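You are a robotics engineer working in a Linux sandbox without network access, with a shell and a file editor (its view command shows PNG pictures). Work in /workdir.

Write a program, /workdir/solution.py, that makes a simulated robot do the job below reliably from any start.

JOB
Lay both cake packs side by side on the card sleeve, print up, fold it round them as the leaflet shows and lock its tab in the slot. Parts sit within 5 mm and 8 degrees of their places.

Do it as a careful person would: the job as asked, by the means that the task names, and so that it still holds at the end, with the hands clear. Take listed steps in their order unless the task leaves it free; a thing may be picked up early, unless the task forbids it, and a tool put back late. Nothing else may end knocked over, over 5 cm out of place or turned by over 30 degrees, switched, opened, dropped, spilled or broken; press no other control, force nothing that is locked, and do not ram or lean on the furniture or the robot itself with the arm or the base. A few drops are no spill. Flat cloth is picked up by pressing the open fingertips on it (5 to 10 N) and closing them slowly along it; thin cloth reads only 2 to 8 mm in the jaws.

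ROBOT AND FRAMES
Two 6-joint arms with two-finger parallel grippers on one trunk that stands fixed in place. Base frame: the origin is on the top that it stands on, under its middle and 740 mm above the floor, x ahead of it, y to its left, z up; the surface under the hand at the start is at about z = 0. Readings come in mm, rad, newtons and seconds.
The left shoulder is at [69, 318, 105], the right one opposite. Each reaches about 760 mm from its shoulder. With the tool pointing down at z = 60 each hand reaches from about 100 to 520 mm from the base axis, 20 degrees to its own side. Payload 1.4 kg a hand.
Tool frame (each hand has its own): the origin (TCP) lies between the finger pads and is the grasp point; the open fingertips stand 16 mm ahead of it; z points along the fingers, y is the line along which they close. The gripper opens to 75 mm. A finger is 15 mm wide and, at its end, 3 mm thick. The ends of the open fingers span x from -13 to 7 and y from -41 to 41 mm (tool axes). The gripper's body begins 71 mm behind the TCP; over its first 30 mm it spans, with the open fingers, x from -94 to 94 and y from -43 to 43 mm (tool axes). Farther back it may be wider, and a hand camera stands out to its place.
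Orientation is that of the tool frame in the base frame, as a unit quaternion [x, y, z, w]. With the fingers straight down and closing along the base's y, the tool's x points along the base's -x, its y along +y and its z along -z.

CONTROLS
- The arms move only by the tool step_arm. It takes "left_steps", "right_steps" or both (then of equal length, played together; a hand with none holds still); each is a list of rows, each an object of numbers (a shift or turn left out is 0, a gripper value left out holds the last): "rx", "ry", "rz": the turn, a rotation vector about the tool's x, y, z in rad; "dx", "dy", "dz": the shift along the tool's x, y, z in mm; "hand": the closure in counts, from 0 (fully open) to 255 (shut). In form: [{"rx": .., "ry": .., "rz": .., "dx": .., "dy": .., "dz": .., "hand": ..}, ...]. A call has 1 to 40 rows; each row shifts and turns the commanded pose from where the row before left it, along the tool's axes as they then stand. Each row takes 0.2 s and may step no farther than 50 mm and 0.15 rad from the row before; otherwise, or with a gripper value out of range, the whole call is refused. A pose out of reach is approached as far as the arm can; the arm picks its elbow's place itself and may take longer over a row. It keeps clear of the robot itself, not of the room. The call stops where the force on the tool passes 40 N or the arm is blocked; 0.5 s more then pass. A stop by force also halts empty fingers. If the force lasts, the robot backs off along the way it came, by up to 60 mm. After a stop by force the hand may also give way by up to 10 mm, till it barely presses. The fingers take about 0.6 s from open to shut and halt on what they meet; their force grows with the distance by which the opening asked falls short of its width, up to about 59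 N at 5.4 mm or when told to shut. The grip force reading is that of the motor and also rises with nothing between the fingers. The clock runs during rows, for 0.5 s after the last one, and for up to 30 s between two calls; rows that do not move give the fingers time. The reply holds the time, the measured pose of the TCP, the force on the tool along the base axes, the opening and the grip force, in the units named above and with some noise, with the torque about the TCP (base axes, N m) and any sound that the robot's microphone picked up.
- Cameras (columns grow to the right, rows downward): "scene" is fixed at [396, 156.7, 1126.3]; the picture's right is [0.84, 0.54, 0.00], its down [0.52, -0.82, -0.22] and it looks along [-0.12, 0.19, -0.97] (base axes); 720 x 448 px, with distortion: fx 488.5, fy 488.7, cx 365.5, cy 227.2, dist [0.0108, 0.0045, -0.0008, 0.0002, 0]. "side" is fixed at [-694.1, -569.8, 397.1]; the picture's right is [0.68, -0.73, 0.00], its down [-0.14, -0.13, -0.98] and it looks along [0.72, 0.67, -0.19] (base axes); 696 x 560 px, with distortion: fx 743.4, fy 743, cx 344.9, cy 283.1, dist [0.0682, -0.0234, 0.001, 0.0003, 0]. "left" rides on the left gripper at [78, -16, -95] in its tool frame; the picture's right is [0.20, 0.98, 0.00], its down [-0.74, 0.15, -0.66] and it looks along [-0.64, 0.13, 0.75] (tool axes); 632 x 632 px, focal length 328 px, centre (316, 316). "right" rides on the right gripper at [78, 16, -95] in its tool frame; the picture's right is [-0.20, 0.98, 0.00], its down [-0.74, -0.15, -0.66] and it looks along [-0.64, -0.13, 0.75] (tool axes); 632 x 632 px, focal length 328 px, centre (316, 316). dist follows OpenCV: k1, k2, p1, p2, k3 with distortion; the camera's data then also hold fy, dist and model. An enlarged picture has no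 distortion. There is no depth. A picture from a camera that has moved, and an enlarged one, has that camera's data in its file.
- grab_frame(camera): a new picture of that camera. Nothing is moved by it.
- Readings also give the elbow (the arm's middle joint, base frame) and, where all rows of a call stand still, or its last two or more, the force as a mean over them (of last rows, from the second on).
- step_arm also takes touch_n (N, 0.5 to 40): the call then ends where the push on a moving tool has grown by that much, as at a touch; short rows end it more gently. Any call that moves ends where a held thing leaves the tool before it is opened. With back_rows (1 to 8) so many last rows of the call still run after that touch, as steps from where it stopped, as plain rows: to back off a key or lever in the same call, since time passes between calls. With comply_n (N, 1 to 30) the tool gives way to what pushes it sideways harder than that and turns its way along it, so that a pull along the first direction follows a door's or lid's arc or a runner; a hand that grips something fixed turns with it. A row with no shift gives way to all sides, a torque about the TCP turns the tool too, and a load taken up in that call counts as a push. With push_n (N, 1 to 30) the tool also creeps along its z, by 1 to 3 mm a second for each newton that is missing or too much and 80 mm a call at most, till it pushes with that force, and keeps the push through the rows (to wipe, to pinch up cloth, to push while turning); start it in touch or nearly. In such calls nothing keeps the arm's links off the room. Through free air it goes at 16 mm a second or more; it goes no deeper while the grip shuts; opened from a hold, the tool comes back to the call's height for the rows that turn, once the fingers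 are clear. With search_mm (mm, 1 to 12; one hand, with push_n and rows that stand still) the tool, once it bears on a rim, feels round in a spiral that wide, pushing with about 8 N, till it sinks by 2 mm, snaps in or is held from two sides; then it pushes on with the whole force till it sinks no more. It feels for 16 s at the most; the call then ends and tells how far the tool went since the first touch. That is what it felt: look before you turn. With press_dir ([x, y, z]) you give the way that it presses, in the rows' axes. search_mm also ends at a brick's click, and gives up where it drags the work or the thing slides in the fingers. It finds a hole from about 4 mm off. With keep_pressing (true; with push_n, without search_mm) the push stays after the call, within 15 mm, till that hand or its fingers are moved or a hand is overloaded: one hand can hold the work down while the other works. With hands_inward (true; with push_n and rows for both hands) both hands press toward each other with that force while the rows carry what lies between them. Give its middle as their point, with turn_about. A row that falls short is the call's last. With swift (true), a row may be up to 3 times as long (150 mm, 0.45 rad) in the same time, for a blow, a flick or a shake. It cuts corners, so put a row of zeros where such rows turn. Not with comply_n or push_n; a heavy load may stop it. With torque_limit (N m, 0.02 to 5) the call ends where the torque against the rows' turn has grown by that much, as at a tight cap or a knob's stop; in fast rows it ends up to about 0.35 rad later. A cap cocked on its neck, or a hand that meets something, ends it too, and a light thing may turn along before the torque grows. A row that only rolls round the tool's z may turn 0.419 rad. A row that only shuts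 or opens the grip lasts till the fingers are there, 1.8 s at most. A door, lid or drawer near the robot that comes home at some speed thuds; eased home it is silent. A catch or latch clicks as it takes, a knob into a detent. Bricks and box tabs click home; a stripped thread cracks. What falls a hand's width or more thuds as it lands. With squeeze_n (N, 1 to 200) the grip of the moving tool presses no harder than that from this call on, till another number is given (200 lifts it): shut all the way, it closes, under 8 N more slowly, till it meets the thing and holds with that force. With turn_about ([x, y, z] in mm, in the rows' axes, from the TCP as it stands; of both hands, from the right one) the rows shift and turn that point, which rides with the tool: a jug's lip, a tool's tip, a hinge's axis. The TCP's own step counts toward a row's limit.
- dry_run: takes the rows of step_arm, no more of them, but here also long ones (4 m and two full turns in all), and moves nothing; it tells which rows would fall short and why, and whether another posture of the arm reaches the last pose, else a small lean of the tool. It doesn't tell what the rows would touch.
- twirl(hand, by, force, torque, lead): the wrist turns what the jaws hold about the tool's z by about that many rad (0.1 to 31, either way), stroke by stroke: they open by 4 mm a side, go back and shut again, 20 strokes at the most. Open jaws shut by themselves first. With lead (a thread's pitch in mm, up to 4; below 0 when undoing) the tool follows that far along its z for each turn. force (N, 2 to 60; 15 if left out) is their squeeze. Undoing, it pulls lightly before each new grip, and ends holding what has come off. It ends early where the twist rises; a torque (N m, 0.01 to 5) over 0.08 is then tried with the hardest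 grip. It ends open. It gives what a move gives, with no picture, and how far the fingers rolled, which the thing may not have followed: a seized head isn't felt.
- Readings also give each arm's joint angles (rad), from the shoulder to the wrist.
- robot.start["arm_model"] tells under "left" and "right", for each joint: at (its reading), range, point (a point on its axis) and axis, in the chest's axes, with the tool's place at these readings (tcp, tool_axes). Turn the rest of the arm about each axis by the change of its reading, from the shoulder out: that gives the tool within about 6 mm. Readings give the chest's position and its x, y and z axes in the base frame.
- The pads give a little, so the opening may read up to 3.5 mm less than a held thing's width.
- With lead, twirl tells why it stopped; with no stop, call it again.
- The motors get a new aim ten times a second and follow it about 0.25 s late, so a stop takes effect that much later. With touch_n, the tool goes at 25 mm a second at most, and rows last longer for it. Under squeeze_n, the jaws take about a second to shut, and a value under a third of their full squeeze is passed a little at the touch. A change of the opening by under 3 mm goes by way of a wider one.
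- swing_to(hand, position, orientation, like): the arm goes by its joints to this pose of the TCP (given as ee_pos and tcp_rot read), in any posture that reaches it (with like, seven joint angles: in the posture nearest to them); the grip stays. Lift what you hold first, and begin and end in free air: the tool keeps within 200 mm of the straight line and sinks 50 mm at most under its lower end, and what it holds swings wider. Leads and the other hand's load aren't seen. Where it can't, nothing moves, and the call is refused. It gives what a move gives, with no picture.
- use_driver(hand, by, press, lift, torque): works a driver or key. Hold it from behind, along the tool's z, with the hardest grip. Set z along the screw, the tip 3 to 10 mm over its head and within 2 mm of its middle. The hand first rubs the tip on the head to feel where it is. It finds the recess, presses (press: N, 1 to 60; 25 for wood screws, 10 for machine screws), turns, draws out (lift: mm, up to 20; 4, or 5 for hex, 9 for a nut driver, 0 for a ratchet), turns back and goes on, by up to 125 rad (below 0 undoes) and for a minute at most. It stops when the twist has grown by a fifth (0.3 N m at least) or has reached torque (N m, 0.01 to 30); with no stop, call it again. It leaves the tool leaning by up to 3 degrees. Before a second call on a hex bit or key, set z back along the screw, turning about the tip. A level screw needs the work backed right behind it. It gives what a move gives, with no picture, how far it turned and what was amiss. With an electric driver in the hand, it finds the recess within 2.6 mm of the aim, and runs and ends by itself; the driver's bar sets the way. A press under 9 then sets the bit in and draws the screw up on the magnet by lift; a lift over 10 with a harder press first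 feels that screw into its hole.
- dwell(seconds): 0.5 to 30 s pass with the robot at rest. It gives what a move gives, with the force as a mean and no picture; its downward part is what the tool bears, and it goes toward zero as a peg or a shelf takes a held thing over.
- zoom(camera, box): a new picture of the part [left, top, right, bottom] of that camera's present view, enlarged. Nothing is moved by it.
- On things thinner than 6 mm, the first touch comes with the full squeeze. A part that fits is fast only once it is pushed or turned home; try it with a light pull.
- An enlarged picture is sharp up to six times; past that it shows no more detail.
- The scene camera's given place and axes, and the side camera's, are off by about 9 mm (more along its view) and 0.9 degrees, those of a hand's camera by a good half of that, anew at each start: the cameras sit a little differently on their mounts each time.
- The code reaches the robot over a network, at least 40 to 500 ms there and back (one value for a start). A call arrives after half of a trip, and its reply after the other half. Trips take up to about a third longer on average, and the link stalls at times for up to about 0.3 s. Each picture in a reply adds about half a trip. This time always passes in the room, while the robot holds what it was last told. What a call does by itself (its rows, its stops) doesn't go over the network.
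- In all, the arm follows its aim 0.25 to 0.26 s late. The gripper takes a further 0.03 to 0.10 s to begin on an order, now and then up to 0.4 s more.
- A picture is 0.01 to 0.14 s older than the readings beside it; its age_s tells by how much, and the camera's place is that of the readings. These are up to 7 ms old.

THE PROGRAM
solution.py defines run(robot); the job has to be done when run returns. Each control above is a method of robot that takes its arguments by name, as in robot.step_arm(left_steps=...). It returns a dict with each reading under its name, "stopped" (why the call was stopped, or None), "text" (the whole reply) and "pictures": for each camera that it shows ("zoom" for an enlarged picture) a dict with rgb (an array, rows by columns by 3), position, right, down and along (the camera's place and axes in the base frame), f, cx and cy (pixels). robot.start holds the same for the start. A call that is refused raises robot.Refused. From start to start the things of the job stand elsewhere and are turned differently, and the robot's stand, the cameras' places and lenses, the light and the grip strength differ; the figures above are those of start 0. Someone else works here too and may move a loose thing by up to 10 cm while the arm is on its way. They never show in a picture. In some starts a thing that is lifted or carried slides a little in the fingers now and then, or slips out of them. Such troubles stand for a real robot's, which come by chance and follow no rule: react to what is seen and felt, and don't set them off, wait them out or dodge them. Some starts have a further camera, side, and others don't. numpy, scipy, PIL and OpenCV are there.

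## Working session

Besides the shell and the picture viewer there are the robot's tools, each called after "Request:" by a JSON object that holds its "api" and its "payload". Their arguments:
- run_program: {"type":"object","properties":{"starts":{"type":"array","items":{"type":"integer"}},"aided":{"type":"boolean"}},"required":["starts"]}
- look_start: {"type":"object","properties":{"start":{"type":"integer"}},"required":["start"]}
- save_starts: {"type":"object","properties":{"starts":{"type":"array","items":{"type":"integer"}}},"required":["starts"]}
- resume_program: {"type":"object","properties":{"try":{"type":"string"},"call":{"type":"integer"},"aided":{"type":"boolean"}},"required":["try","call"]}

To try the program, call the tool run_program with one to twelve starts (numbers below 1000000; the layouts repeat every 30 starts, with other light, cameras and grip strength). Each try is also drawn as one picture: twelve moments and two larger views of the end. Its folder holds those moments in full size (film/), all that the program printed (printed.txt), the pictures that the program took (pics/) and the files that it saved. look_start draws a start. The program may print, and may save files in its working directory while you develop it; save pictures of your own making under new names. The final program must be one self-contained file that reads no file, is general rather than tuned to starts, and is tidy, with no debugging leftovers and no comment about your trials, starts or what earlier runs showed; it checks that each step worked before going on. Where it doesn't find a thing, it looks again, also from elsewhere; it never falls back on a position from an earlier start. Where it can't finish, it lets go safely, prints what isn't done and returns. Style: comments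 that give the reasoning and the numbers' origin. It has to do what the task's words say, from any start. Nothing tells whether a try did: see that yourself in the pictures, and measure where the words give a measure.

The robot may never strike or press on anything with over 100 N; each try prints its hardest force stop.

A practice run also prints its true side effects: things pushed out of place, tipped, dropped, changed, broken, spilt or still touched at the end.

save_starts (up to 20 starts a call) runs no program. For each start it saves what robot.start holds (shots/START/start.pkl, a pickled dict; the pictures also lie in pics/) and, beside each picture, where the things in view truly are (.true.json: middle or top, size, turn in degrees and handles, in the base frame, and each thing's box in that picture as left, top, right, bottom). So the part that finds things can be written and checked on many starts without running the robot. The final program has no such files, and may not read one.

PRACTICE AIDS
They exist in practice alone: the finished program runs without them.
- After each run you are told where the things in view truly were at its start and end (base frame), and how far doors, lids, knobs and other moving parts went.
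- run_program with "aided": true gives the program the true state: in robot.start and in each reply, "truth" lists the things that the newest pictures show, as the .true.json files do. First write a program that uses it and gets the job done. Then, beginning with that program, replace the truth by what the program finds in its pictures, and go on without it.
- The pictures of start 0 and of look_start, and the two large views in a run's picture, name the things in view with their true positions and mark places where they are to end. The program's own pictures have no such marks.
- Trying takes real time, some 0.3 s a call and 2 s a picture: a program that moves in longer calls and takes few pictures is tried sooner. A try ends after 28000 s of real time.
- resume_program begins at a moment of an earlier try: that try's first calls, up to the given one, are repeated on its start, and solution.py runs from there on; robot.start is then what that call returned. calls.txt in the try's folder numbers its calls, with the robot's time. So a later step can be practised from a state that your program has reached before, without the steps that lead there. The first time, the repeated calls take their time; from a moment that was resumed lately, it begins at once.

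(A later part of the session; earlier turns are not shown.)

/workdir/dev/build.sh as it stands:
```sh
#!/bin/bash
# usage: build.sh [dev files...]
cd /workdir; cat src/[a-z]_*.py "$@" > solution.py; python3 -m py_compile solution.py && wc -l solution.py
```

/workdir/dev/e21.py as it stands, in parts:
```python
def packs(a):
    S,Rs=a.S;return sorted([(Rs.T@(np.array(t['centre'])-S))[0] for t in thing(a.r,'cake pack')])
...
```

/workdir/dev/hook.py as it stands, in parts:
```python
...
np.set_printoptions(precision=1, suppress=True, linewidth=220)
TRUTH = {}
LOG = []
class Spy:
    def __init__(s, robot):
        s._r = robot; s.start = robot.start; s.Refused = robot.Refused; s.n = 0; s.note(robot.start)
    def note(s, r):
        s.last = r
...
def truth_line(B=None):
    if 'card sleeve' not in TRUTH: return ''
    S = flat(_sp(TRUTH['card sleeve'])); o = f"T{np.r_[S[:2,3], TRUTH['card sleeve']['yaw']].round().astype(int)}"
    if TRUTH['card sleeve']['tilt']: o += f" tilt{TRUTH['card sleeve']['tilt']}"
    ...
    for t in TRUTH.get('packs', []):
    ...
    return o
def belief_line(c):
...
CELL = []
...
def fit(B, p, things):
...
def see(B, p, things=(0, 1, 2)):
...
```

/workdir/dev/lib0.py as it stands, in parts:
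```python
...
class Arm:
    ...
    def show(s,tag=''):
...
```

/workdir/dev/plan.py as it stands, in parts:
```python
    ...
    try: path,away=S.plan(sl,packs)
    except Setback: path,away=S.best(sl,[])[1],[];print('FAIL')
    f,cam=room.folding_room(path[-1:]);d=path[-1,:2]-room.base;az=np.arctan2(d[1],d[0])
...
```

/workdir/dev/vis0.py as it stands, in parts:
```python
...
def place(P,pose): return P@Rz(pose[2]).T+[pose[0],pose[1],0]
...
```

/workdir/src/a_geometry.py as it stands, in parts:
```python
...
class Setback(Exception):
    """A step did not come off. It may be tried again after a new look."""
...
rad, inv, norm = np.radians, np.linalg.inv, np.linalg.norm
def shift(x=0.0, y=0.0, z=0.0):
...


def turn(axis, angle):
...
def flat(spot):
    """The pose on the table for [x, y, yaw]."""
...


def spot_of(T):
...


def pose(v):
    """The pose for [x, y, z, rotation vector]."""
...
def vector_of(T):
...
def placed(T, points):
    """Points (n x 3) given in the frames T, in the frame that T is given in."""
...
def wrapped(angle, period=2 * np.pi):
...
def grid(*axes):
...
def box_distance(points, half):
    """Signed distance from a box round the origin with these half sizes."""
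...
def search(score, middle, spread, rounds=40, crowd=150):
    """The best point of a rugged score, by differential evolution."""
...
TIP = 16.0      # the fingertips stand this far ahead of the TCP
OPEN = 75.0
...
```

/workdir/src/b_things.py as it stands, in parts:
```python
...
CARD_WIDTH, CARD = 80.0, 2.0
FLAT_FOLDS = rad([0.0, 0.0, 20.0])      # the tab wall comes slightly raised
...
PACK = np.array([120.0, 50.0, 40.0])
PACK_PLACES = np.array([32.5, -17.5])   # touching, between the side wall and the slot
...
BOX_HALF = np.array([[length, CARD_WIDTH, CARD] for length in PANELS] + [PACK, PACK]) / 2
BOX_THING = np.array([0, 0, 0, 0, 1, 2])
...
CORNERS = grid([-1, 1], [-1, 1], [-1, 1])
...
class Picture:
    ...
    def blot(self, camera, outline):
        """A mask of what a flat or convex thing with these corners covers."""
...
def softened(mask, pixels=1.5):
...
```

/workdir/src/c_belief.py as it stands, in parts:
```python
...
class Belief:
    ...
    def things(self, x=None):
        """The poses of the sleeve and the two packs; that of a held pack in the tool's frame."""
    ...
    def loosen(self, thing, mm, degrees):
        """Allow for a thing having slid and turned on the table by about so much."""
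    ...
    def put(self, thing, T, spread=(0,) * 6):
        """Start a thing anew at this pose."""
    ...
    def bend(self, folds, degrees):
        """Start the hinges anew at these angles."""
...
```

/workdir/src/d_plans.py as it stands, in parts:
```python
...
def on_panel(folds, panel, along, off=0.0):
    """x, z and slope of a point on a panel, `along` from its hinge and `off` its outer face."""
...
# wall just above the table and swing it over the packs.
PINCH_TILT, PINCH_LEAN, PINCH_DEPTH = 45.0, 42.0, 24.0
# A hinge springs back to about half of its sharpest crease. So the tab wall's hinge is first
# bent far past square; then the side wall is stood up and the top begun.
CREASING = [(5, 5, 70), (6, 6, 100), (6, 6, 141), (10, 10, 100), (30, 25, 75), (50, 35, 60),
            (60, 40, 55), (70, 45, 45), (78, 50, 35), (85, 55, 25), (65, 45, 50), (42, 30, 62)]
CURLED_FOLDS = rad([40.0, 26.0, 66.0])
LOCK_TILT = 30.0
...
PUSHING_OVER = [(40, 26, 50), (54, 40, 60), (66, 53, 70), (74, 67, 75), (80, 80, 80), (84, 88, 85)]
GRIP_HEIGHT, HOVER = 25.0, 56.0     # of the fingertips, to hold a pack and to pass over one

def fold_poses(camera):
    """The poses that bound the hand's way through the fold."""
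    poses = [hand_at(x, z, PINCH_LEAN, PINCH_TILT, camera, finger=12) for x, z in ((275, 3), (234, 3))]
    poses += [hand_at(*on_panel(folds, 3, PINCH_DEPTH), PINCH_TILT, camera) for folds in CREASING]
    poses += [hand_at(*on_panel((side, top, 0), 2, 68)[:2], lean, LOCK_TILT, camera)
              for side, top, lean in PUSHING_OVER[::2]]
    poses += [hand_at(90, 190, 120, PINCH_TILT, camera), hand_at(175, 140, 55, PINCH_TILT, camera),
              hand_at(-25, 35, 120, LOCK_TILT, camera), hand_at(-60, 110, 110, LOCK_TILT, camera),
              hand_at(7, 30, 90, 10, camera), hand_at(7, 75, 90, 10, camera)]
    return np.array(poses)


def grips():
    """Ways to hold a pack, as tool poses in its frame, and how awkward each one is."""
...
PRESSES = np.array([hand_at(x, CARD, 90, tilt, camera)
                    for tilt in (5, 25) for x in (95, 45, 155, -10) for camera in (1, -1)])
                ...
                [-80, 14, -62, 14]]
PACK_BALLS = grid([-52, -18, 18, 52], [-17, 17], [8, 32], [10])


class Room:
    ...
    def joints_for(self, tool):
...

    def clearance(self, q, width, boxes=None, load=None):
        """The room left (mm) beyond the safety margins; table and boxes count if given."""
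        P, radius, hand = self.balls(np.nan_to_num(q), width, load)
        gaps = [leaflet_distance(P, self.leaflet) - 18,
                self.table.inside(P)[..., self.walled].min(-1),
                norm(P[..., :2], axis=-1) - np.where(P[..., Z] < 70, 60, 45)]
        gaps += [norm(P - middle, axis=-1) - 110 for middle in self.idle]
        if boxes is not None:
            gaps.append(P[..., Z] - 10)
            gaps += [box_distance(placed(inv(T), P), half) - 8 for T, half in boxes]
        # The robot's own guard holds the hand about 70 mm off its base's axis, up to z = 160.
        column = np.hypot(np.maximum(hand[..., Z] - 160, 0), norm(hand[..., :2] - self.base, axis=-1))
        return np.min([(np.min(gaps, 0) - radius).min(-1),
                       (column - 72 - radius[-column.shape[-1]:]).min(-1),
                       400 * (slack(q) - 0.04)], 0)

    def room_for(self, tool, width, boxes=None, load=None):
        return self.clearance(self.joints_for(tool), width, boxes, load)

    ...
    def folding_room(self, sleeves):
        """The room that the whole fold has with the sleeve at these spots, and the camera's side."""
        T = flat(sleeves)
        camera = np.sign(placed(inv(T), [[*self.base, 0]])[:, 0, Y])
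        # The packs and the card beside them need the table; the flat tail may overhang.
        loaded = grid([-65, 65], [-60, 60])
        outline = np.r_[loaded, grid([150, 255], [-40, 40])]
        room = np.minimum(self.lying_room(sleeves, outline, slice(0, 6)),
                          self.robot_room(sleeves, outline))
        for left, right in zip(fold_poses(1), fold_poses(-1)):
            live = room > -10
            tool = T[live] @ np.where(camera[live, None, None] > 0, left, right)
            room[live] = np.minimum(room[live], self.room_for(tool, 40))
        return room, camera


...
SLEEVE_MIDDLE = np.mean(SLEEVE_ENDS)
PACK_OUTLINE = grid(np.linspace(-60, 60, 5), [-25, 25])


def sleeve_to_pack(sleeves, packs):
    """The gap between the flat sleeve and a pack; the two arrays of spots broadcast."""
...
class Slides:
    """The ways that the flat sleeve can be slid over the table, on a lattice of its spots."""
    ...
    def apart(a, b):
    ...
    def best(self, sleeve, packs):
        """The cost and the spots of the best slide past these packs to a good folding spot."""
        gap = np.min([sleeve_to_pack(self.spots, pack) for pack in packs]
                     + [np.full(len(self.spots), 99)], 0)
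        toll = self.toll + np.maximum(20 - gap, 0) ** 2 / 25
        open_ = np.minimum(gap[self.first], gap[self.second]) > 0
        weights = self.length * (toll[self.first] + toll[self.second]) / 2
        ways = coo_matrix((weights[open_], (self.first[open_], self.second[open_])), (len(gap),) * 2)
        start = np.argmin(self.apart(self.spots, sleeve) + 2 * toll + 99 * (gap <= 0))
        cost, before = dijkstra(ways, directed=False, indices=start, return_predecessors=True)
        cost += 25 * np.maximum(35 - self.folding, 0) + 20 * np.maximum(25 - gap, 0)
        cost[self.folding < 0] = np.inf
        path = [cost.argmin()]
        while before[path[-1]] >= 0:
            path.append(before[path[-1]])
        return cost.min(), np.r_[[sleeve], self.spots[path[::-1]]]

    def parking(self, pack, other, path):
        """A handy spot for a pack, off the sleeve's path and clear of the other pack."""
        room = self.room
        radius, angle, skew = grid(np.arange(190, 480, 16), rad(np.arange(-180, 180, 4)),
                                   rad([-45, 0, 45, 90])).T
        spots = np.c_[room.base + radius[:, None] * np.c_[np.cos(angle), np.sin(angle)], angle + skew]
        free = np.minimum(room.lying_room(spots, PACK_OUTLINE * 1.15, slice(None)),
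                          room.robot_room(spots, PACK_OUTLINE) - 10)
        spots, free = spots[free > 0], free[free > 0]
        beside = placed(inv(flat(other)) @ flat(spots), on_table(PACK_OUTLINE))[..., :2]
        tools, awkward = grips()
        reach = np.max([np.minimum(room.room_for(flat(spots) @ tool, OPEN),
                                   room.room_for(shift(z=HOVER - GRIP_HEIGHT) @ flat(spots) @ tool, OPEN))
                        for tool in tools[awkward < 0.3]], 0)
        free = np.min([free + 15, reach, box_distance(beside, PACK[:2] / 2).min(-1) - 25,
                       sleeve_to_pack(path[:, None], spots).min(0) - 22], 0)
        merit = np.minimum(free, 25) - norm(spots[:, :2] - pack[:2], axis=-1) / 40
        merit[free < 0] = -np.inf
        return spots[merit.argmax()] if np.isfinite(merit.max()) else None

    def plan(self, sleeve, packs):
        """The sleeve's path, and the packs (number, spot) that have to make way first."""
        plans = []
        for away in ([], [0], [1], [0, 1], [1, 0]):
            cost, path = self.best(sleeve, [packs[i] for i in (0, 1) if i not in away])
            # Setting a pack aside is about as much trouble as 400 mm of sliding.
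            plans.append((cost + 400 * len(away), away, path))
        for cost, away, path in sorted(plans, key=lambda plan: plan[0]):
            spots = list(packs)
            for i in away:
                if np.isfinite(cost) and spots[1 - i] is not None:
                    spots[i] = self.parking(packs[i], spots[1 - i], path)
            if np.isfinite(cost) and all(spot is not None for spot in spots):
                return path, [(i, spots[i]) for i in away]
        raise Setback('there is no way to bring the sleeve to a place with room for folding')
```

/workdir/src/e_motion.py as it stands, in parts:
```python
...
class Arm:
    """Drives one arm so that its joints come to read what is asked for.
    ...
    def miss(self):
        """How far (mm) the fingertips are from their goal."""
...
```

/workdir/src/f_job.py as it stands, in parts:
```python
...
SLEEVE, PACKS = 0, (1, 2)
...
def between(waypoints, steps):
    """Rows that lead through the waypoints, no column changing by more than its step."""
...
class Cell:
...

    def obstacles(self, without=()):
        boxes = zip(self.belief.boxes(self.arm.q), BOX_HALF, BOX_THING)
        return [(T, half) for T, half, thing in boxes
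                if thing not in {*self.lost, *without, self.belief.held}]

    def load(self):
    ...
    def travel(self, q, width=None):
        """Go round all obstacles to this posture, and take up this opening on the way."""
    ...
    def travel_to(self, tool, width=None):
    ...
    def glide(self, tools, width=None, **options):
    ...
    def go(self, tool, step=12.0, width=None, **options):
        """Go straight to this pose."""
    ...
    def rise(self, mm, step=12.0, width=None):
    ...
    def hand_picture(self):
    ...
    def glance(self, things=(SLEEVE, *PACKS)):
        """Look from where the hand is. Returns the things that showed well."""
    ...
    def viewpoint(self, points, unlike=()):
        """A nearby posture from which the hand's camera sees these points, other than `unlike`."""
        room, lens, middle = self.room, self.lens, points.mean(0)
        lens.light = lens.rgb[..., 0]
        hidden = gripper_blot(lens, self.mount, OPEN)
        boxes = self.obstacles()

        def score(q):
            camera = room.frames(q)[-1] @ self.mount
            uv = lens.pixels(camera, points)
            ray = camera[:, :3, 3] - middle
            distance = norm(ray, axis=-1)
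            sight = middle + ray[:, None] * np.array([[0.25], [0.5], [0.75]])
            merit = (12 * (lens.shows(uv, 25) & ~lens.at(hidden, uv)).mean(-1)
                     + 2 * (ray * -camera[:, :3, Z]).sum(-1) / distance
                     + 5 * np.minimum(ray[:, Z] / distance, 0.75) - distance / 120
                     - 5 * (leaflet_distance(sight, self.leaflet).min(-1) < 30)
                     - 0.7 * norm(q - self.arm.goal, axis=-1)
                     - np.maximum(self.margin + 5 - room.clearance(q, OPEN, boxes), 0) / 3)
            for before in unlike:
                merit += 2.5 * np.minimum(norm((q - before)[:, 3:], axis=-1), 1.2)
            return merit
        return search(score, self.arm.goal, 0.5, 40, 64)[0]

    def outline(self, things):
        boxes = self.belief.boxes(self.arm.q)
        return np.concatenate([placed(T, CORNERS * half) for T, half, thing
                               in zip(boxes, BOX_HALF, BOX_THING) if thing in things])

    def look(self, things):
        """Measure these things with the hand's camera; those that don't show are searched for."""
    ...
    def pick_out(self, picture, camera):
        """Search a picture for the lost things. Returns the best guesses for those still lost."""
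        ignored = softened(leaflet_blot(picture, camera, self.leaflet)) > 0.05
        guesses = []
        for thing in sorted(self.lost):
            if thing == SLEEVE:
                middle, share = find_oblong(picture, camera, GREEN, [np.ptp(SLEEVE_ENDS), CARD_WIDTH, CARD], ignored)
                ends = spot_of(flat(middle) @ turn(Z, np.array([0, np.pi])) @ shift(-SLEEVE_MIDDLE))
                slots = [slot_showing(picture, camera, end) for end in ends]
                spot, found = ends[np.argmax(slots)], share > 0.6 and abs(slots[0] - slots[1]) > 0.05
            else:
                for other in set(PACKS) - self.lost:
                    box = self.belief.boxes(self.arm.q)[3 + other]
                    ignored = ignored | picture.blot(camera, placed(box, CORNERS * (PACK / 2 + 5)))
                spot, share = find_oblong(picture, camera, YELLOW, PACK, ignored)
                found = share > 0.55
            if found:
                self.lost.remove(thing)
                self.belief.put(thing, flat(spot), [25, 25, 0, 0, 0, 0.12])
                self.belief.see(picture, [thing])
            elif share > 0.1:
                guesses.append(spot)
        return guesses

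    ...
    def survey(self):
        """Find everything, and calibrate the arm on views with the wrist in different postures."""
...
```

```bash
cd /workdir; python3 - <<'EOF'
p='src/d_plans.py';s=open(p).read()
s=s.replace('''    def clearance(self, q, width, boxes=None, load=None):
        """The room left (mm) beyond the safety margins; table and boxes count if given."""''','''    def clearance(self, q, width, boxes=(), load=None):
        """The room left (mm) beyond the safety margins, also round boxes (pose, half sizes)."""''')
s=s.replace('''        if boxes is not None:
            gaps.append(P[..., Z] - 10)
            gaps += [box_distance(placed(inv(T), P), half) - 8 for T, half in boxes]
''','''        gaps += [box_distance(placed(inv(T), P), half) - 8 for T, half in boxes]
''')
s=s.replace("def room_for(self, tool, width, boxes=None, load=None):","def room_for(self, tool, width, boxes=(), load=None):")
s=s.replace("PACK_BALLS = grid([-52, -18, 18, 52], [-17, 17], [8, 32], [10])\n","PACK_BALLS = grid([-52, -18, 18, 52], [-17, 17], [8, 32], [10])\nTABLE_BOX = shift(z=-500), np.array([2000, 2000, 500 + CARD])\n")
s=s.replace('''PINCH_TILT, PINCH_LEAN, PINCH_DEPTH = 45.0, 42.0, 24.0
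''','''PINCH_LEAN, PINCH_DEPTH = 42.0, 24.0
''')
s=s.replace('''def fold_poses(camera):
    """The poses that bound the hand's way through the fold."""
    poses = [hand_at(x, z, PINCH_LEAN, PINCH_TILT, camera, finger=12) for x, z in ((275, 3), (234, 3))]
    poses += [hand_at(*on_panel(folds, 3, PINCH_DEPTH), PINCH_TILT, camera) for folds in CREASING]
''','''def pinch_tilt(camera, side):
    """The camera sits off the middle; where that puts it lower, it allows less tilt."""
    return 45.0 if camera == side else 38.0


def fold_poses(camera, side):
    """The poses that bound the hand's way through the fold."""
    tilt = pinch_tilt(camera, side)
    poses = [hand_at(x, z, PINCH_LEAN, tilt, camera) for x, z in ((267, 21), (228, 13))]
    poses += [hand_at(*on_panel(folds, 3, PINCH_DEPTH), tilt, camera) for folds in CREASING]
''')
s=s.replace("hand_at(90, 190, 120, PINCH_TILT, camera), hand_at(175, 140, 55, PINCH_TILT, camera),","hand_at(90, 190, 120, tilt, camera), hand_at(150, 105, 50, 40, camera),")
s=s.replace("zip(fold_poses(1), fold_poses(-1))","zip(fold_poses(1, self.side), fold_poses(-1, self.side))")
s=s.replace('''            if np.isfinite(cost) and all(spot is not None for spot in spots):
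                return path, [(i, spots[i]) for i in away]
''','''            if np.isfinite(cost) and all(spot is not None for spot in spots):
                return np.r_[path[:-1], [self.roomiest(path[-1], spots)]], [(i, spots[i]) for i in away]
''')
s=s.replace('''    def parking(self, pack, other, path):''','''    def roomiest(self, spot, packs):
        """The best spot for folding between this point of the lattice and its neighbours."""
        def score(spots):
            gap = np.min([sleeve_to_pack(spots, pack) for pack in packs], 0)
            return (np.minimum(self.room.folding_room(spots)[0], AMPLE) + np.minimum(gap, 25)
                    - self.apart(spots, spot) / 8)
        return search(score, spot, [8, 8, 0.08], 12, 32)[0]

    def parking(self, pack, other, path):''')
s=s.replace("cost += 25 * np.maximum(35 - self.folding, 0) + 20 * np.maximum(25 - gap, 0)","cost += 1.2 * np.maximum(AMPLE - self.folding, 0) ** 2 + 20 * np.maximum(25 - gap, 0)")
s=s.replace("PACK_OUTLINE = grid(np.linspace(-60, 60, 5), [-25, 25])\n","PACK_OUTLINE = grid(np.linspace(-60, 60, 5), [-25, 25])\nAMPLE = 40.0    # mm of room for the fold; more is of no use\n")
open(p,'w').write(s)
p='src/f_job.py';s=open(p).read()
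s=s.replace('''    def obstacles(self, without=()):
        boxes = zip(self.belief.boxes(self.arm.q), BOX_HALF, BOX_THING)
        return [(T, half) for T, half, thing in boxes
                if thing not in {*self.lost, *without, self.belief.held}]
''','''    def boxes(self, things):
        boxes = zip(self.belief.boxes(self.arm.q), BOX_HALF, BOX_THING)
        return [(T, half) for T, half, thing in boxes if thing in things]

    def obstacles(self):
        return [TABLE_BOX] + self.boxes({SLEEVE, *PACKS} - self.lost - {self.belief.held})
''')
s=s.replace('''        boxes = self.belief.boxes(self.arm.q)
        return np.concatenate([placed(T, CORNERS * half) for T, half, thing
                               in zip(boxes, BOX_HALF, BOX_THING) if thing in things])
''','''        return np.concatenate([placed(T, CORNERS * half) for T, half in self.boxes(things)])
''')
s=s.replace('''                    box = self.belief.boxes(self.arm.q)[3 + other]
                    ignored = ignored | picture.blot(camera, placed(box, CORNERS * (PACK / 2 + 5)))
''','''                    ignored = ignored | (softened(picture.blot(camera, self.outline([other]))) > 0.1)
''')
s=s.replace("return search(score, self.arm.goal, 0.5, 40, 64)[0]","return search(score, self.arm.goal, 0.5, 60, 80)[0]")
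s=s.replace("merit = (12 * (lens.shows","merit = (16 * (lens.shows")
open(p,'w').write(s)
EOF
mv src/f_job.py src/f_cell.py
cat > src/g_job.py <<'EOF'


# ------------------------------------------------------------------------------------ the job

GAP = 7.0       # left between the packs at first, for the finger that sets the second one down
LOCKED_FOLDS, SPRUNG_FOLDS = rad([86.0, 94.0, 86.0]), rad([55.0, 55.0, 72.0])


class Job(Cell):
    """The steps of the job. Each looks at how things stand, so it can be begun again."""

    def sleeve(self):
        return self.belief.things()[SLEEVE]

    def camera_side(self):
        """The hand works from the side of the sleeve that its arm is on."""
        return np.sign(placed(inv(self.sleeve()), [[*self.room.base, 0]])[0, Y])

    def hand_at(self, x, z, lean, tilt, finger=0.0):
        return self.sleeve() @ hand_at(x, z, lean, tilt, self.camera_side(), finger=finger)

    def on_sleeve(self, pack):
        """A pack's x and y in the sleeve's frame, and its angle from lying crosswise."""
        x, y, yaw = spot_of(inv(self.sleeve()) @ self.belief.things()[pack])
        return np.array([x, y, wrapped(yaw - np.pi / 2, np.pi)])

    def disturb(self, mm, degrees, things=(SLEEVE, *PACKS)):
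        for thing in things:
            self.belief.loosen(thing, mm, degrees)

    # ---- sliding the sleeve

    def bring_sleeve(self):
        """Slide the flat sleeve to a place where the hand has room for the whole fold."""
        for strokes in range(24):
            sleeve, *packs = self.belief.spots()
            path, aside = self.slides.plan(sleeve, packs)
            here, there = self.room.folding_room(path[[0, -1]])[0]
            gap = max(sleeve_to_pack(sleeve, pack) for pack in packs)
            if gap > 22 and here > max(min(there - 5 - strokes, 24), 0):
                return
            if aside:
                self.carry(PACKS[aside[0][0]], inv(self.sleeve()) @ flat(aside[0][1]))
            else:
                self.stroke(path)
        raise Setback('the sleeve does not get to a place with room for folding')

    def stroke(self, path):
        """Slide the sleeve some way along this path under the two open fingertips."""
        middles = spot_of(flat(path) @ shift(SLEEVE_MIDDLE))
        middles[:, 2] = np.unwrap(middles[:, 2])
        middles = np.r_[middles[:1], between(middles, [5, 5, 0.035])]
        for _ in range(25):
            middles[1:-1] = (middles[:-2] + middles[1:-1] + middles[2:]) / 3
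        # The card slips by a tenth under the fingers, so it is looked at every 16 cm.
        spots = spot_of(flat(middles) @ shift(-SLEEVE_MIDDLE))
        gone = np.r_[0, np.cumsum(Slides.apart(spots[1:], spots[:-1]))]
        spots = spots[gone < 160]
        moves = inv(flat(spots[0])) @ flat(spots)
        tools = flat(spots)[:, None] @ PRESSES
        room = self.room.room_for(tools, OPEN, self.boxes(PACKS))
        room[0] = np.minimum(room[0], self.room.room_for(shift(z=40) @ tools[0], OPEN))
        room = np.minimum.accumulate(room)
        choice = np.argmax((np.minimum(room, 15) + 15 * (room > -3)).clip(0).sum(0)
                           * (1 - 0.015 * np.arange(len(PRESSES))))
        press, moves = PRESSES[choice], moves[room[:, choice] > -3]
        if len(moves) < 2:
            raise Setback('the fingers cannot get at the sleeve')
        before = self.belief.spots()[SLEEVE]
        self.travel_to(shift(z=40) @ self.sleeve() @ press, OPEN)
        self.glance()
        if SLEEVE in self.doubted:
            raise Setback('the sleeve is not where it was')
        if Slides.apart(before, self.belief.spots()[SLEEVE]) > 12:
            return
        start = self.sleeve()
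        sunk = self.press(start @ press)
        self.glide(sunk @ start @ moves @ press)
        slid = vector_of(moves[-1])
        self.belief.put(SLEEVE, start @ moves[-1])
        self.belief.loosen(SLEEVE, 5 + 0.1 * norm(slid[:2]) + 20 * abs(slid[5]), 3 + 12 * abs(slid[5]))
        self.rise(45)
        self.look([SLEEVE])

    # ---- laying the packs

    def choose_grip(self, pack, place):
        """A grip and opening that fit where the pack is and is to go, and the place for it."""
        tools, awkward = grips()
        T, raised = self.belief.things()[pack], shift(z=HOVER - GRIP_HEIGHT)
        places = place @ turn(Z, np.array([0, np.pi]))
        q = self.room.joints_for(T @ tools)
        there = self.room.joints_for((self.sleeve() @ places)[:, None] @ tools)
        room = np.minimum(self.room.clearance(q, OPEN), self.room.clearance(there, 60))
        for pose_of_pack in T, (self.sleeve() @ places)[:, None]:
            room = np.minimum(room, self.room.room_for(raised @ pose_of_pack @ tools, OPEN))
        merit = np.minimum(room, 30) - 20 * awkward - 2 * np.nan_to_num(norm(there - q, axis=-1))
        # A leaning grip tips the pack a little: good enough to park it, not to lay it in place.
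        merit[(room < -4) | (place[Z, 3] > CARD / 2) & (awkward > 1)] = -np.inf
        widths = np.array([OPEN, 64, 56])
        beside = np.array([self.room.clearance(q, width, self.boxes(set(PACKS) - {pack}))
                           for width in widths])
        merit = merit + (2 * np.minimum(beside, 0) + widths[:, None] / 4)[:, None]
        width, way, grip = np.unravel_index(merit.argmax(), merit.shape)
        if not np.isfinite(merit.max()):
            return None
        return tools[grip], widths[width], places[way]

    def pick_up(self, pack, place):
        """Grip a pack and lift it. Returns its place, turned the way that suits the grip."""
        for _ in range(4):
            choice, before = self.choose_grip(pack, place), self.belief.spots()[pack]
            if choice is None:
                return None
            grip, width, turned = choice
            self.travel_to(shift(z=HOVER - GRIP_HEIGHT) @ self.belief.things()[pack] @ grip, width)
            # The last look comes this late, because someone may have moved it meanwhile.
            if pack not in self.glance():
                self.rise(40)
                self.look([pack])
            if norm((self.belief.spots()[pack] - before) * [1, 1, 60]) < 8:
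                break
        T = self.belief.things()[pack]
        self.go(shift(z=HOVER - GRIP_HEIGHT - 6) @ T @ grip)
        self.arm.settle(1.2 if width < OPEN else 3)
        self.go(T @ grip, 8)
        self.belief.loosen(pack, 2, 2)
        if self.tool()[Z, 3] > (T @ grip)[Z, 3] + 9:
            raise Setback('the fingers came down on something')
        self.arm.settle(2.5)
        self.arm.grip(0, squeeze=15)
        if not self.holds_pack():
            self.belief.loosen(pack, 20, 10)
            raise Setback('the fingers did not get the pack')
        # The pads centre it and line it up; along them it stays as it lay.
        held = vector_of(inv(grip) @ inv(T) @ self.tool()) * [1, 0, 1, 0, 1, 0]
        self.belief.put(pack, inv(grip @ pose(held)), [5, 0.5, 3, 0.02, 0.07, 0.02])
        self.belief.held = pack
        self.rise(24, 8)
        return turned

    def holds_pack(self):
        # The pads give, so a pack reads up to 3.5 mm less than its width.
        return PACK[Y] - 4.5 < self.arm.width < PACK[Y] + 3

    def check_hold(self):
        if not self.holds_pack():
            self.lost.add(self.belief.held)
            self.belief.held = None
            raise Setback('the pack slipped out of the fingers')

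    def release(self, height, width):
        pack, T = self.belief.held, self.tool() @ self.load()
        self.arm.grip(width)
        self.belief.held = None
        self.belief.put(pack, shift(z=height) @ flat(spot_of(T)), [2, 2, 0, 0, 0, 0.04])
        self.rise(HOVER - GRIP_HEIGHT, 6)

    def carry(self, pack, place, aside=0.0):
        """Move a pack to this pose in the sleeve's frame, coming in from `aside` along its x."""
        turned = self.pick_up(pack, place)
        if turned is None:
            sleeve, *packs = self.belief.spots()
            spot = self.slides.parking(packs[pack - 1], packs[2 - pack], sleeve[None])
            if spot is None or place[Z, 3] < CARD / 2:
                raise Setback('a pack is out of reach')
            return self.carry(pack, inv(self.sleeve()) @ flat(spot))

        def over(height, x=0.0):
            return self.sleeve() @ shift(x, 0, height) @ turned @ inv(self.load())

        self.check_hold()
        self.travel_to(over(22, aside))
        self.check_hold()
        self.glance()
        self.go(over(22))
        self.arm.settle()
        self.go(over(5), 6)
        self.arm.settle(0.9)
        self.check_hold()
        self.go(over(-2), 3)
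        self.release(place[Z, 3], PACK[Y] + (4 if aside else 12))
        self.belief.loosen(SLEEVE, 1, 0.5)
        if pack not in self.glance():
            self.look([pack])

    def lies_at(self, pack, x, play=2.5):
        return (np.abs(self.on_sleeve(pack) - [x, 0, 0]) < [play, 3, rad(4)]).all()

    def lay_packs(self):
        """Lay the packs crosswise on the base panel, the one next to the hinges first."""
        places = PACK_PLACES + [GAP / 2, -GAP / 2]
        for _ in range(8):
            first, second = sorted(PACKS, key=lambda pack: norm(self.on_sleeve(pack)[:2] - [36, 0]))
            if self.lies_at(first, places[0] - 1.5, 4) and self.lies_at(second, places[1] + 1.5, 4):
                return
            if self.lies_at(first, places[0]):
                x = self.on_sleeve(first)[X] - PACK[Y] - GAP
                self.carry(second, shift(x, 0, CARD) @ turn(Z, np.pi / 2), aside=-15)
            else:
                self.carry(first, shift(places[0], 0, CARD) @ turn(Z, np.pi / 2))
        raise Setback('the packs do not come to lie in their places')

    def pack_places(self):
        return sorted((self.on_sleeve(pack)[X] for pack in PACKS), reverse=True)

    def snug_packs(self):
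        """Draw the packs together and off the slot, which the tab needs free."""
        for _ in range(5):
            near, far = self.pack_places()
            if far > PACK_PLACES[1] - 1.7 and near < PACK_PLACES[0] + 4:
                return
            if near - far > PACK[Y] + 2.5:
                # One fingertip bears on each pack, and closing the hand slides both inward.
                tool = self.hand_at((near + far) / 2, CARD + PACK[Z], 90, 10)
                self.travel_to(shift(z=16) @ tool, OPEN)
                self.press(tool)
                self.arm.grip(OPEN - (near - far - PACK[Y]) - 3)
                self.rise(20, 6)
            else:
                # One fingertip holds the card by its lip, and the other shoves the packs.
                tool = self.hand_at(-56.5, CARD, 115, 25)
                self.travel_to(self.hand_at(-66, 40, 115, 25), 0)
                self.go(self.hand_at(-58, 14, 115, 25))
                sunk = self.press(tool)
                width = np.clip(PACK_PLACES[1] - 25 + 56.5 - 9, 4, 12)
                self.glide([sunk @ self.hand_at(-56.5, CARD, 115, 25, -width / 2)], width)
                self.go(self.hand_at(-60, 12, 115, 25), width=0)
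                self.go(self.hand_at(-75, 50, 115, 25))
            self.disturb(3, 1.5)
            self.look([SLEEVE, *PACKS])
        raise Setback('the packs do not come to lie together')

    # ---- folding

    def see_folds(self, guesses):
        """Measure the hinges, starting from the guess that fits a picture best."""
        self.belief.bend(guesses[0], 8)
        tried = []
        for _ in range(3):
            self.travel(self.viewpoint(self.outline([SLEEVE, *PACKS]), tried), OPEN)
            tried.append(self.arm.goal)
            picture, merits = self.hand_picture(), []
            for guess in guesses:
                self.belief.bend(guess, 8)
                _, _, found, expected = self.belief.fit(picture, (SLEEVE, *PACKS))
                merits.append(2 * found.sum() - expected.sum())
            self.belief.bend(guesses[np.argmax(merits)], 8)
            if SLEEVE in self.belief.see(picture)[0]:
                return
        raise Setback('the folded card cannot be made out')

    def curled(self):
        return (self.belief.folds() > rad([25, 15, 55])).all()

    def crease(self):
        """Pinch the tab wall and bend the hinges so far that the card stays curled."""
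        if self.curled():
            return
        folds = np.degrees(self.belief.folds())
        tilt = pinch_tilt(self.camera_side(), self.arm.side)
        lean = max(folds.sum(), PINCH_LEAN)

        def astride(along):
            # Opened by 26 mm, with the lower fingertip no nearer to the table than 3 mm.
            x, z, _ = on_panel(folds, 3, along)
            return self.hand_at(x, max(z, 3 + 13 * np.cos(rad(lean))), lean, tilt)

        self.travel_to(shift(z=25) @ astride(62), 26)
        self.go(astride(60))
        self.arm.settle()
        self.go(astride(45), 6)
        self.arm.settle()
        self.go(astride(18), 8)
        self.disturb(4, 2)
        folds[2] += lean - folds.sum()
        self.go(self.hand_at(*on_panel(folds, 3, PINCH_DEPTH), tilt), 3, width=0, squeeze_n=200)
        self.arm.grip(0)
        # Card reads 1.1 to 1.4 mm in the jaws, and nothing reads 0.
        pinched = 0.5 < self.arm.width < 4
        for goal in CREASING:
            if not 0.5 < self.arm.width < 4:
                break
            self.glide([self.hand_at(*on_panel(row, 3, PINCH_DEPTH), tilt)
                        for row in between([folds, goal], [2.5, 3, 6])])
            folds = np.array(goal, float)
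        self.belief.bend(rad(folds), 8)
        self.arm.grip(30 if pinched else 20)
        self.go(self.hand_at(*on_panel(folds, 3, 75), tilt), 8)
        self.see_folds([CURLED_FOLDS, FLAT_FOLDS, rad([3, 3, 66]), rad([25, 15, 66])])
        if not self.curled():
            raise Setback('the card does not stay curled')

    def tips_at(self, top, outer):
        """The pose and opening with one fingertip at `top` and one at `outer` (x, z)."""
        across = np.subtract(top, outer)
        lean = 90 + np.degrees(np.arctan2(across[1], across[0]))
        return self.hand_at(*np.add(top, outer) / 2, lean, LOCK_TILT), norm(across)

    def move_tips(self, top, outer):
        tool, width = self.tips_at(top, outer)
        self.go(tool, 5, width if abs(width - self.arm.width) > 1 else None)

    def lock(self):
        """Push the curled card over the packs and steer the tab into the slot."""
        self.snug_packs()
        self.crease()
        side, top = np.degrees(self.belief.folds()[:2])
        stages = [(side, top, np.interp(side, [40, 80], [50, 80]))]
        stages += [stage for stage in PUSHING_OVER if stage[0] > side + 5]
        self.travel_to(self.hand_at(*on_panel((side, top, 0), 2, 68, 28)[:2], stages[0][2], 36), 0)
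        self.disturb(2, 1)
        self.belief.bend(SPRUNG_FOLDS, 8)
        self.glide([self.hand_at(*on_panel((side, top, 0), 2, 68, 3)[:2], lean, LOCK_TILT)
                    for side, top, lean in between([stages[0]] + stages, [2.5, 3, 3])])
        # One fingertip holds the top down, but still 12 mm above the packs so that the tab
        # clears the lip. The other opens, comes down outside the tab wall and bends it square.
        top = np.array([-5.0, 58.0])
        self.go(self.hand_at(*top, 88, LOCK_TILT), 5)
        self.arm.settle(2)
        self.glide([self.hand_at(*top, 88, LOCK_TILT, width / 2) for width in (20, 40, 58)], 58)
        for outer in (-60, 47), (-55, 40), (-51, 37), (-48, 36):
            self.move_tips(top, outer)
        self.arm.settle(1.5)
        self.debug('ready')
        # Both go down till the tab stands on the lip, and bear on it with about 6 N. Closing
        # then slides the tab inward till it drops into the slot.
        clicked = False
        for down, inward in (6, 0), (12, 0), (18, 0), (19, 2), (19, 4), (20, 6), (21, 8):
            self.move_tips(top - [inward / 2, down], np.array([-48 + 0.7 * inward, 36 - down]))
            self.debug((down, inward))
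            clicked = self.arm.clicked
            if clicked:
                break
        self.go(self.hand_at(top[X], 52, 110, LOCK_TILT, 32), 6, width=64)
        self.go(self.hand_at(-28, 120, 110, LOCK_TILT, 32))
        self.see_folds([LOCKED_FOLDS, SPRUNG_FOLDS][::1 if clicked else -1])
        if np.abs(self.belief.folds() - LOCKED_FOLDS).max() > rad(12):
            raise Setback('the tab did not lock')

    def debug(self, tag):
        pass

    # ---- setbacks

    def let_go(self):
        """Set down what is held, and lift the hand clear."""
        if self.belief.held and self.holds_pack():
            self.rise(-(self.tool() @ self.load())[Z, 3], 5)
            self.release(0, PACK[Y] + 8)
        elif self.belief.held:
            self.lost.add(self.belief.held)
            self.belief.held = None
        self.arm.grip(min(self.arm.width + 8, OPEN))
        low = placed(self.tool(), [[0, 0, TIP]])[0, Z]
        if low < 70:
            self.rise(70 - low)

    def persist(self, step):
        """Do a step; after a setback let go, look at everything anew and try again."""
        for attempt in range(6):
            try:
                if attempt:
                    self.let_go()
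                    self.look([SLEEVE, *PACKS])
                return step()
            except (Setback, self.robot.Refused) as setback:
                print('Setback:', setback)
        raise Setback('it kept going wrong')

    def prepare(self):
        self.survey()
        self.slides = Slides(self.room)


def run(robot):
    steps = {'finding the things': Job.prepare, 'making room for the fold': Job.bring_sleeve,
             'laying the packs on the sleeve': Job.lay_packs, 'folding and locking': Job.lock}
    job, left = None, list(steps)
    try:
        job = Job(robot)
        for name, step in steps.items():
            job.persist(lambda: step(job))
            left.remove(name)
    except Setback as setback:
        print(f"Giving up, as {setback}. Not done: {', '.join(left)}.")
        if job:
            job.let_go()
    else:
        print('Both packs are in the sleeve, and its tab is locked.')
EOF
python3 - <<'EOF'
p='/workdir/dev/hook.py';s=open(p).read()
s=s.replace("TRUTH = {}\n","""TRUTH = {}
_print = print; _log = open('log.txt', 'w'); _T0 = _time.time()
def print(*a, **k):
    _print(*a, file=_log, flush=True)
    if a and isinstance(a[0], str) and a[0].startswith(('Setback', 'Giving', 'Both', 'Trace', 'END')): _print(*a)
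""")
s+='''
def tips_line(c):
    P = placed(inv(c.sleeve()) @ c.tool(), [[0, s * c.arm.width / 2, TIP] for s in (-1, 1)]); P = P[np.argsort(P[:, 0] + .3 * P[:, 2])]
    return f"B{P[0]} A{P[1]} w{c.arm.width} miss{c.arm.miss():.1f} F{c.robot.last.get(c.arm.name + '_contact_force')}"
def debug(c, tag): print(c.robot.n, 'dbg', tag, tips_line(c), truth_line())
Job.debug = debug
def traced(cls, name, show=lambda c, a, r: ''):
    f = getattr(cls, name)
    def g(c, *a, **k):
        print(f"{c.robot.n} > {name} [{_time.time()-_T0:.0f}s]"); r = f(c, *a, **k); print(c.robot.n, '<', name, show(c, a, r)); return r
    setattr(cls, name, g)
for _n in 'bring_sleeve stroke pick_up release lay_packs snug_packs crease lock let_go find see_folds'.split():
    if _n != 'find': traced(Job, _n, lambda c, a, r: tips_line(c) + ' ' + truth_line())
traced(Cell, 'press', lambda c, a, r: f'sunk {r[2,3]:.1f} ' + tips_line(c))
_settle = Arm.settle
def settle(a, within=1.2):
    m = a.miss(); n = a.robot.n; _settle(a, within); print(a.robot.n, f'settle {m:.1f} -> {a.miss():.1f} in {a.robot.n-n}')
Arm.settle = settle
_plan = Slides.plan
def plan(S, sleeve, packs):
    path, aside = _plan(S, sleeve, packs); f, cam = S.room.folding_room(path[[0, -1]])
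    print('plan', path[0, :2], np.degrees(path[0, 2]).round(), '->', path[-1, :2], np.degrees(path[-1, 2]).round(), 'room', f, 'cam', cam[1], 'len %.0f' % S.apart(path[1:], path[:-1]).sum(), 'aside', aside)
    return path, aside
Slides.plan = plan
_run = run
def run(robot):
    robot = Spy(robot)
    try: _run(robot)
    except Exception: print(traceback.format_exc())
    print('END', robot.n, 'calls', f'{_time.time()-_T0:.0f}s', truth_line(), '|', belief_line(CELL[0]))
    pickle.dump(LOG, open('lag.pkl', 'wb'))
'''
open(p,'w').write(s)
EOF
dev/build.sh dev/hook.py
cat > dev/log.sh <<'EOF'
#!/bin/bash
# usage: log.sh START [grep -v pattern] [cols]
d=$(ls -d /workdir/runs/*_start$1 | tail -1); echo $d; grep -Ev "${2:-travel miss}" $d/log.txt | cut -c1-${3:-210}
EOF
chmod +x dev/log.sh
```

```text
1905 solution.py
```

Request:
{"api": "run_program", "payload": {"starts": [29], "aided": true}}

```text
start 29: the program ran to its end; ended at 711 s after 340 calls; force stops 0; side effects: none; picture: runs/034_start29/film.png
truly, at the start (base frame, mm): card sleeve middle [228.0, 286.0, 1.0], turned -135.0 degrees; cake pack middle [390.0, 533.0, 20.0], turned 119.0 degrees; cake pack middle [517.0, 381.0, 20.0], turned 135.0 degrees; twin pack leaflet middle [391.0, 76.0, 133.0], turned -137.0 degrees; card sleeve side wall middle [170.0, 228.0, 1.0], turned to -0.0 degrees (shut 90.0, open 0.0)
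truly, at the end (base frame, mm): card sleeve middle [421.0, 544.0, 1.0], turned 121.0 degrees; cake pack middle [429.0, 531.0, 22.0], turned 31.0 degrees; cake pack middle [405.0, 575.0, 22.0], turned -149.0 degrees; card sleeve tab wall middle [409.0, 564.0, 134.0], turned to 68.5 degrees (shut 90.0, open 0.0); card sleeve top panel middle [387.0, 600.0, 85.0], turned to 60.0 degrees (shut 90.0, open 0.0); card sleeve side wall middle [382.0, 607.0, 18.0], turned to 53.1 degrees (shut 90.0, open 0.0); twin pack leaflet middle [391.0, 76.0, 133.0], turned -137.0 degrees
truly, parts that move: card sleeve side wall turns from 90 (shut) to 0 (open) degrees: -0 at the start, -0 to 92.7 on the way, 53.1 at the end; card sleeve top panel turns from 90 (shut) to 0 (open) degrees: -0 at the start, -0.1 to 98.3 on the way, 60 at the end; card sleeve tab wall turns from 90 (shut) to 0 (open) degrees: 20 at the start, 19.9 to 139.2 on the way, 68.5 at the end
Setback: the tab did not lock
Setback: the tab did not lock
Setback: the tab did not lock
Setback: the tab did not lock
Setback: the tab did not lock
Setback: the tab did not lock
Giving up, as it kept going wrong. Not done: folding and locking.
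END 340 calls 924s T[421 544 121] f[53, 60, 68] P(-15.3,-0.2,22/90) P(34.8,-2.3,22/90) | B[435 530 121] f[52 60 70] P(-15.0,1.0,22/90) P(34.9,-2.2,22/90)
```

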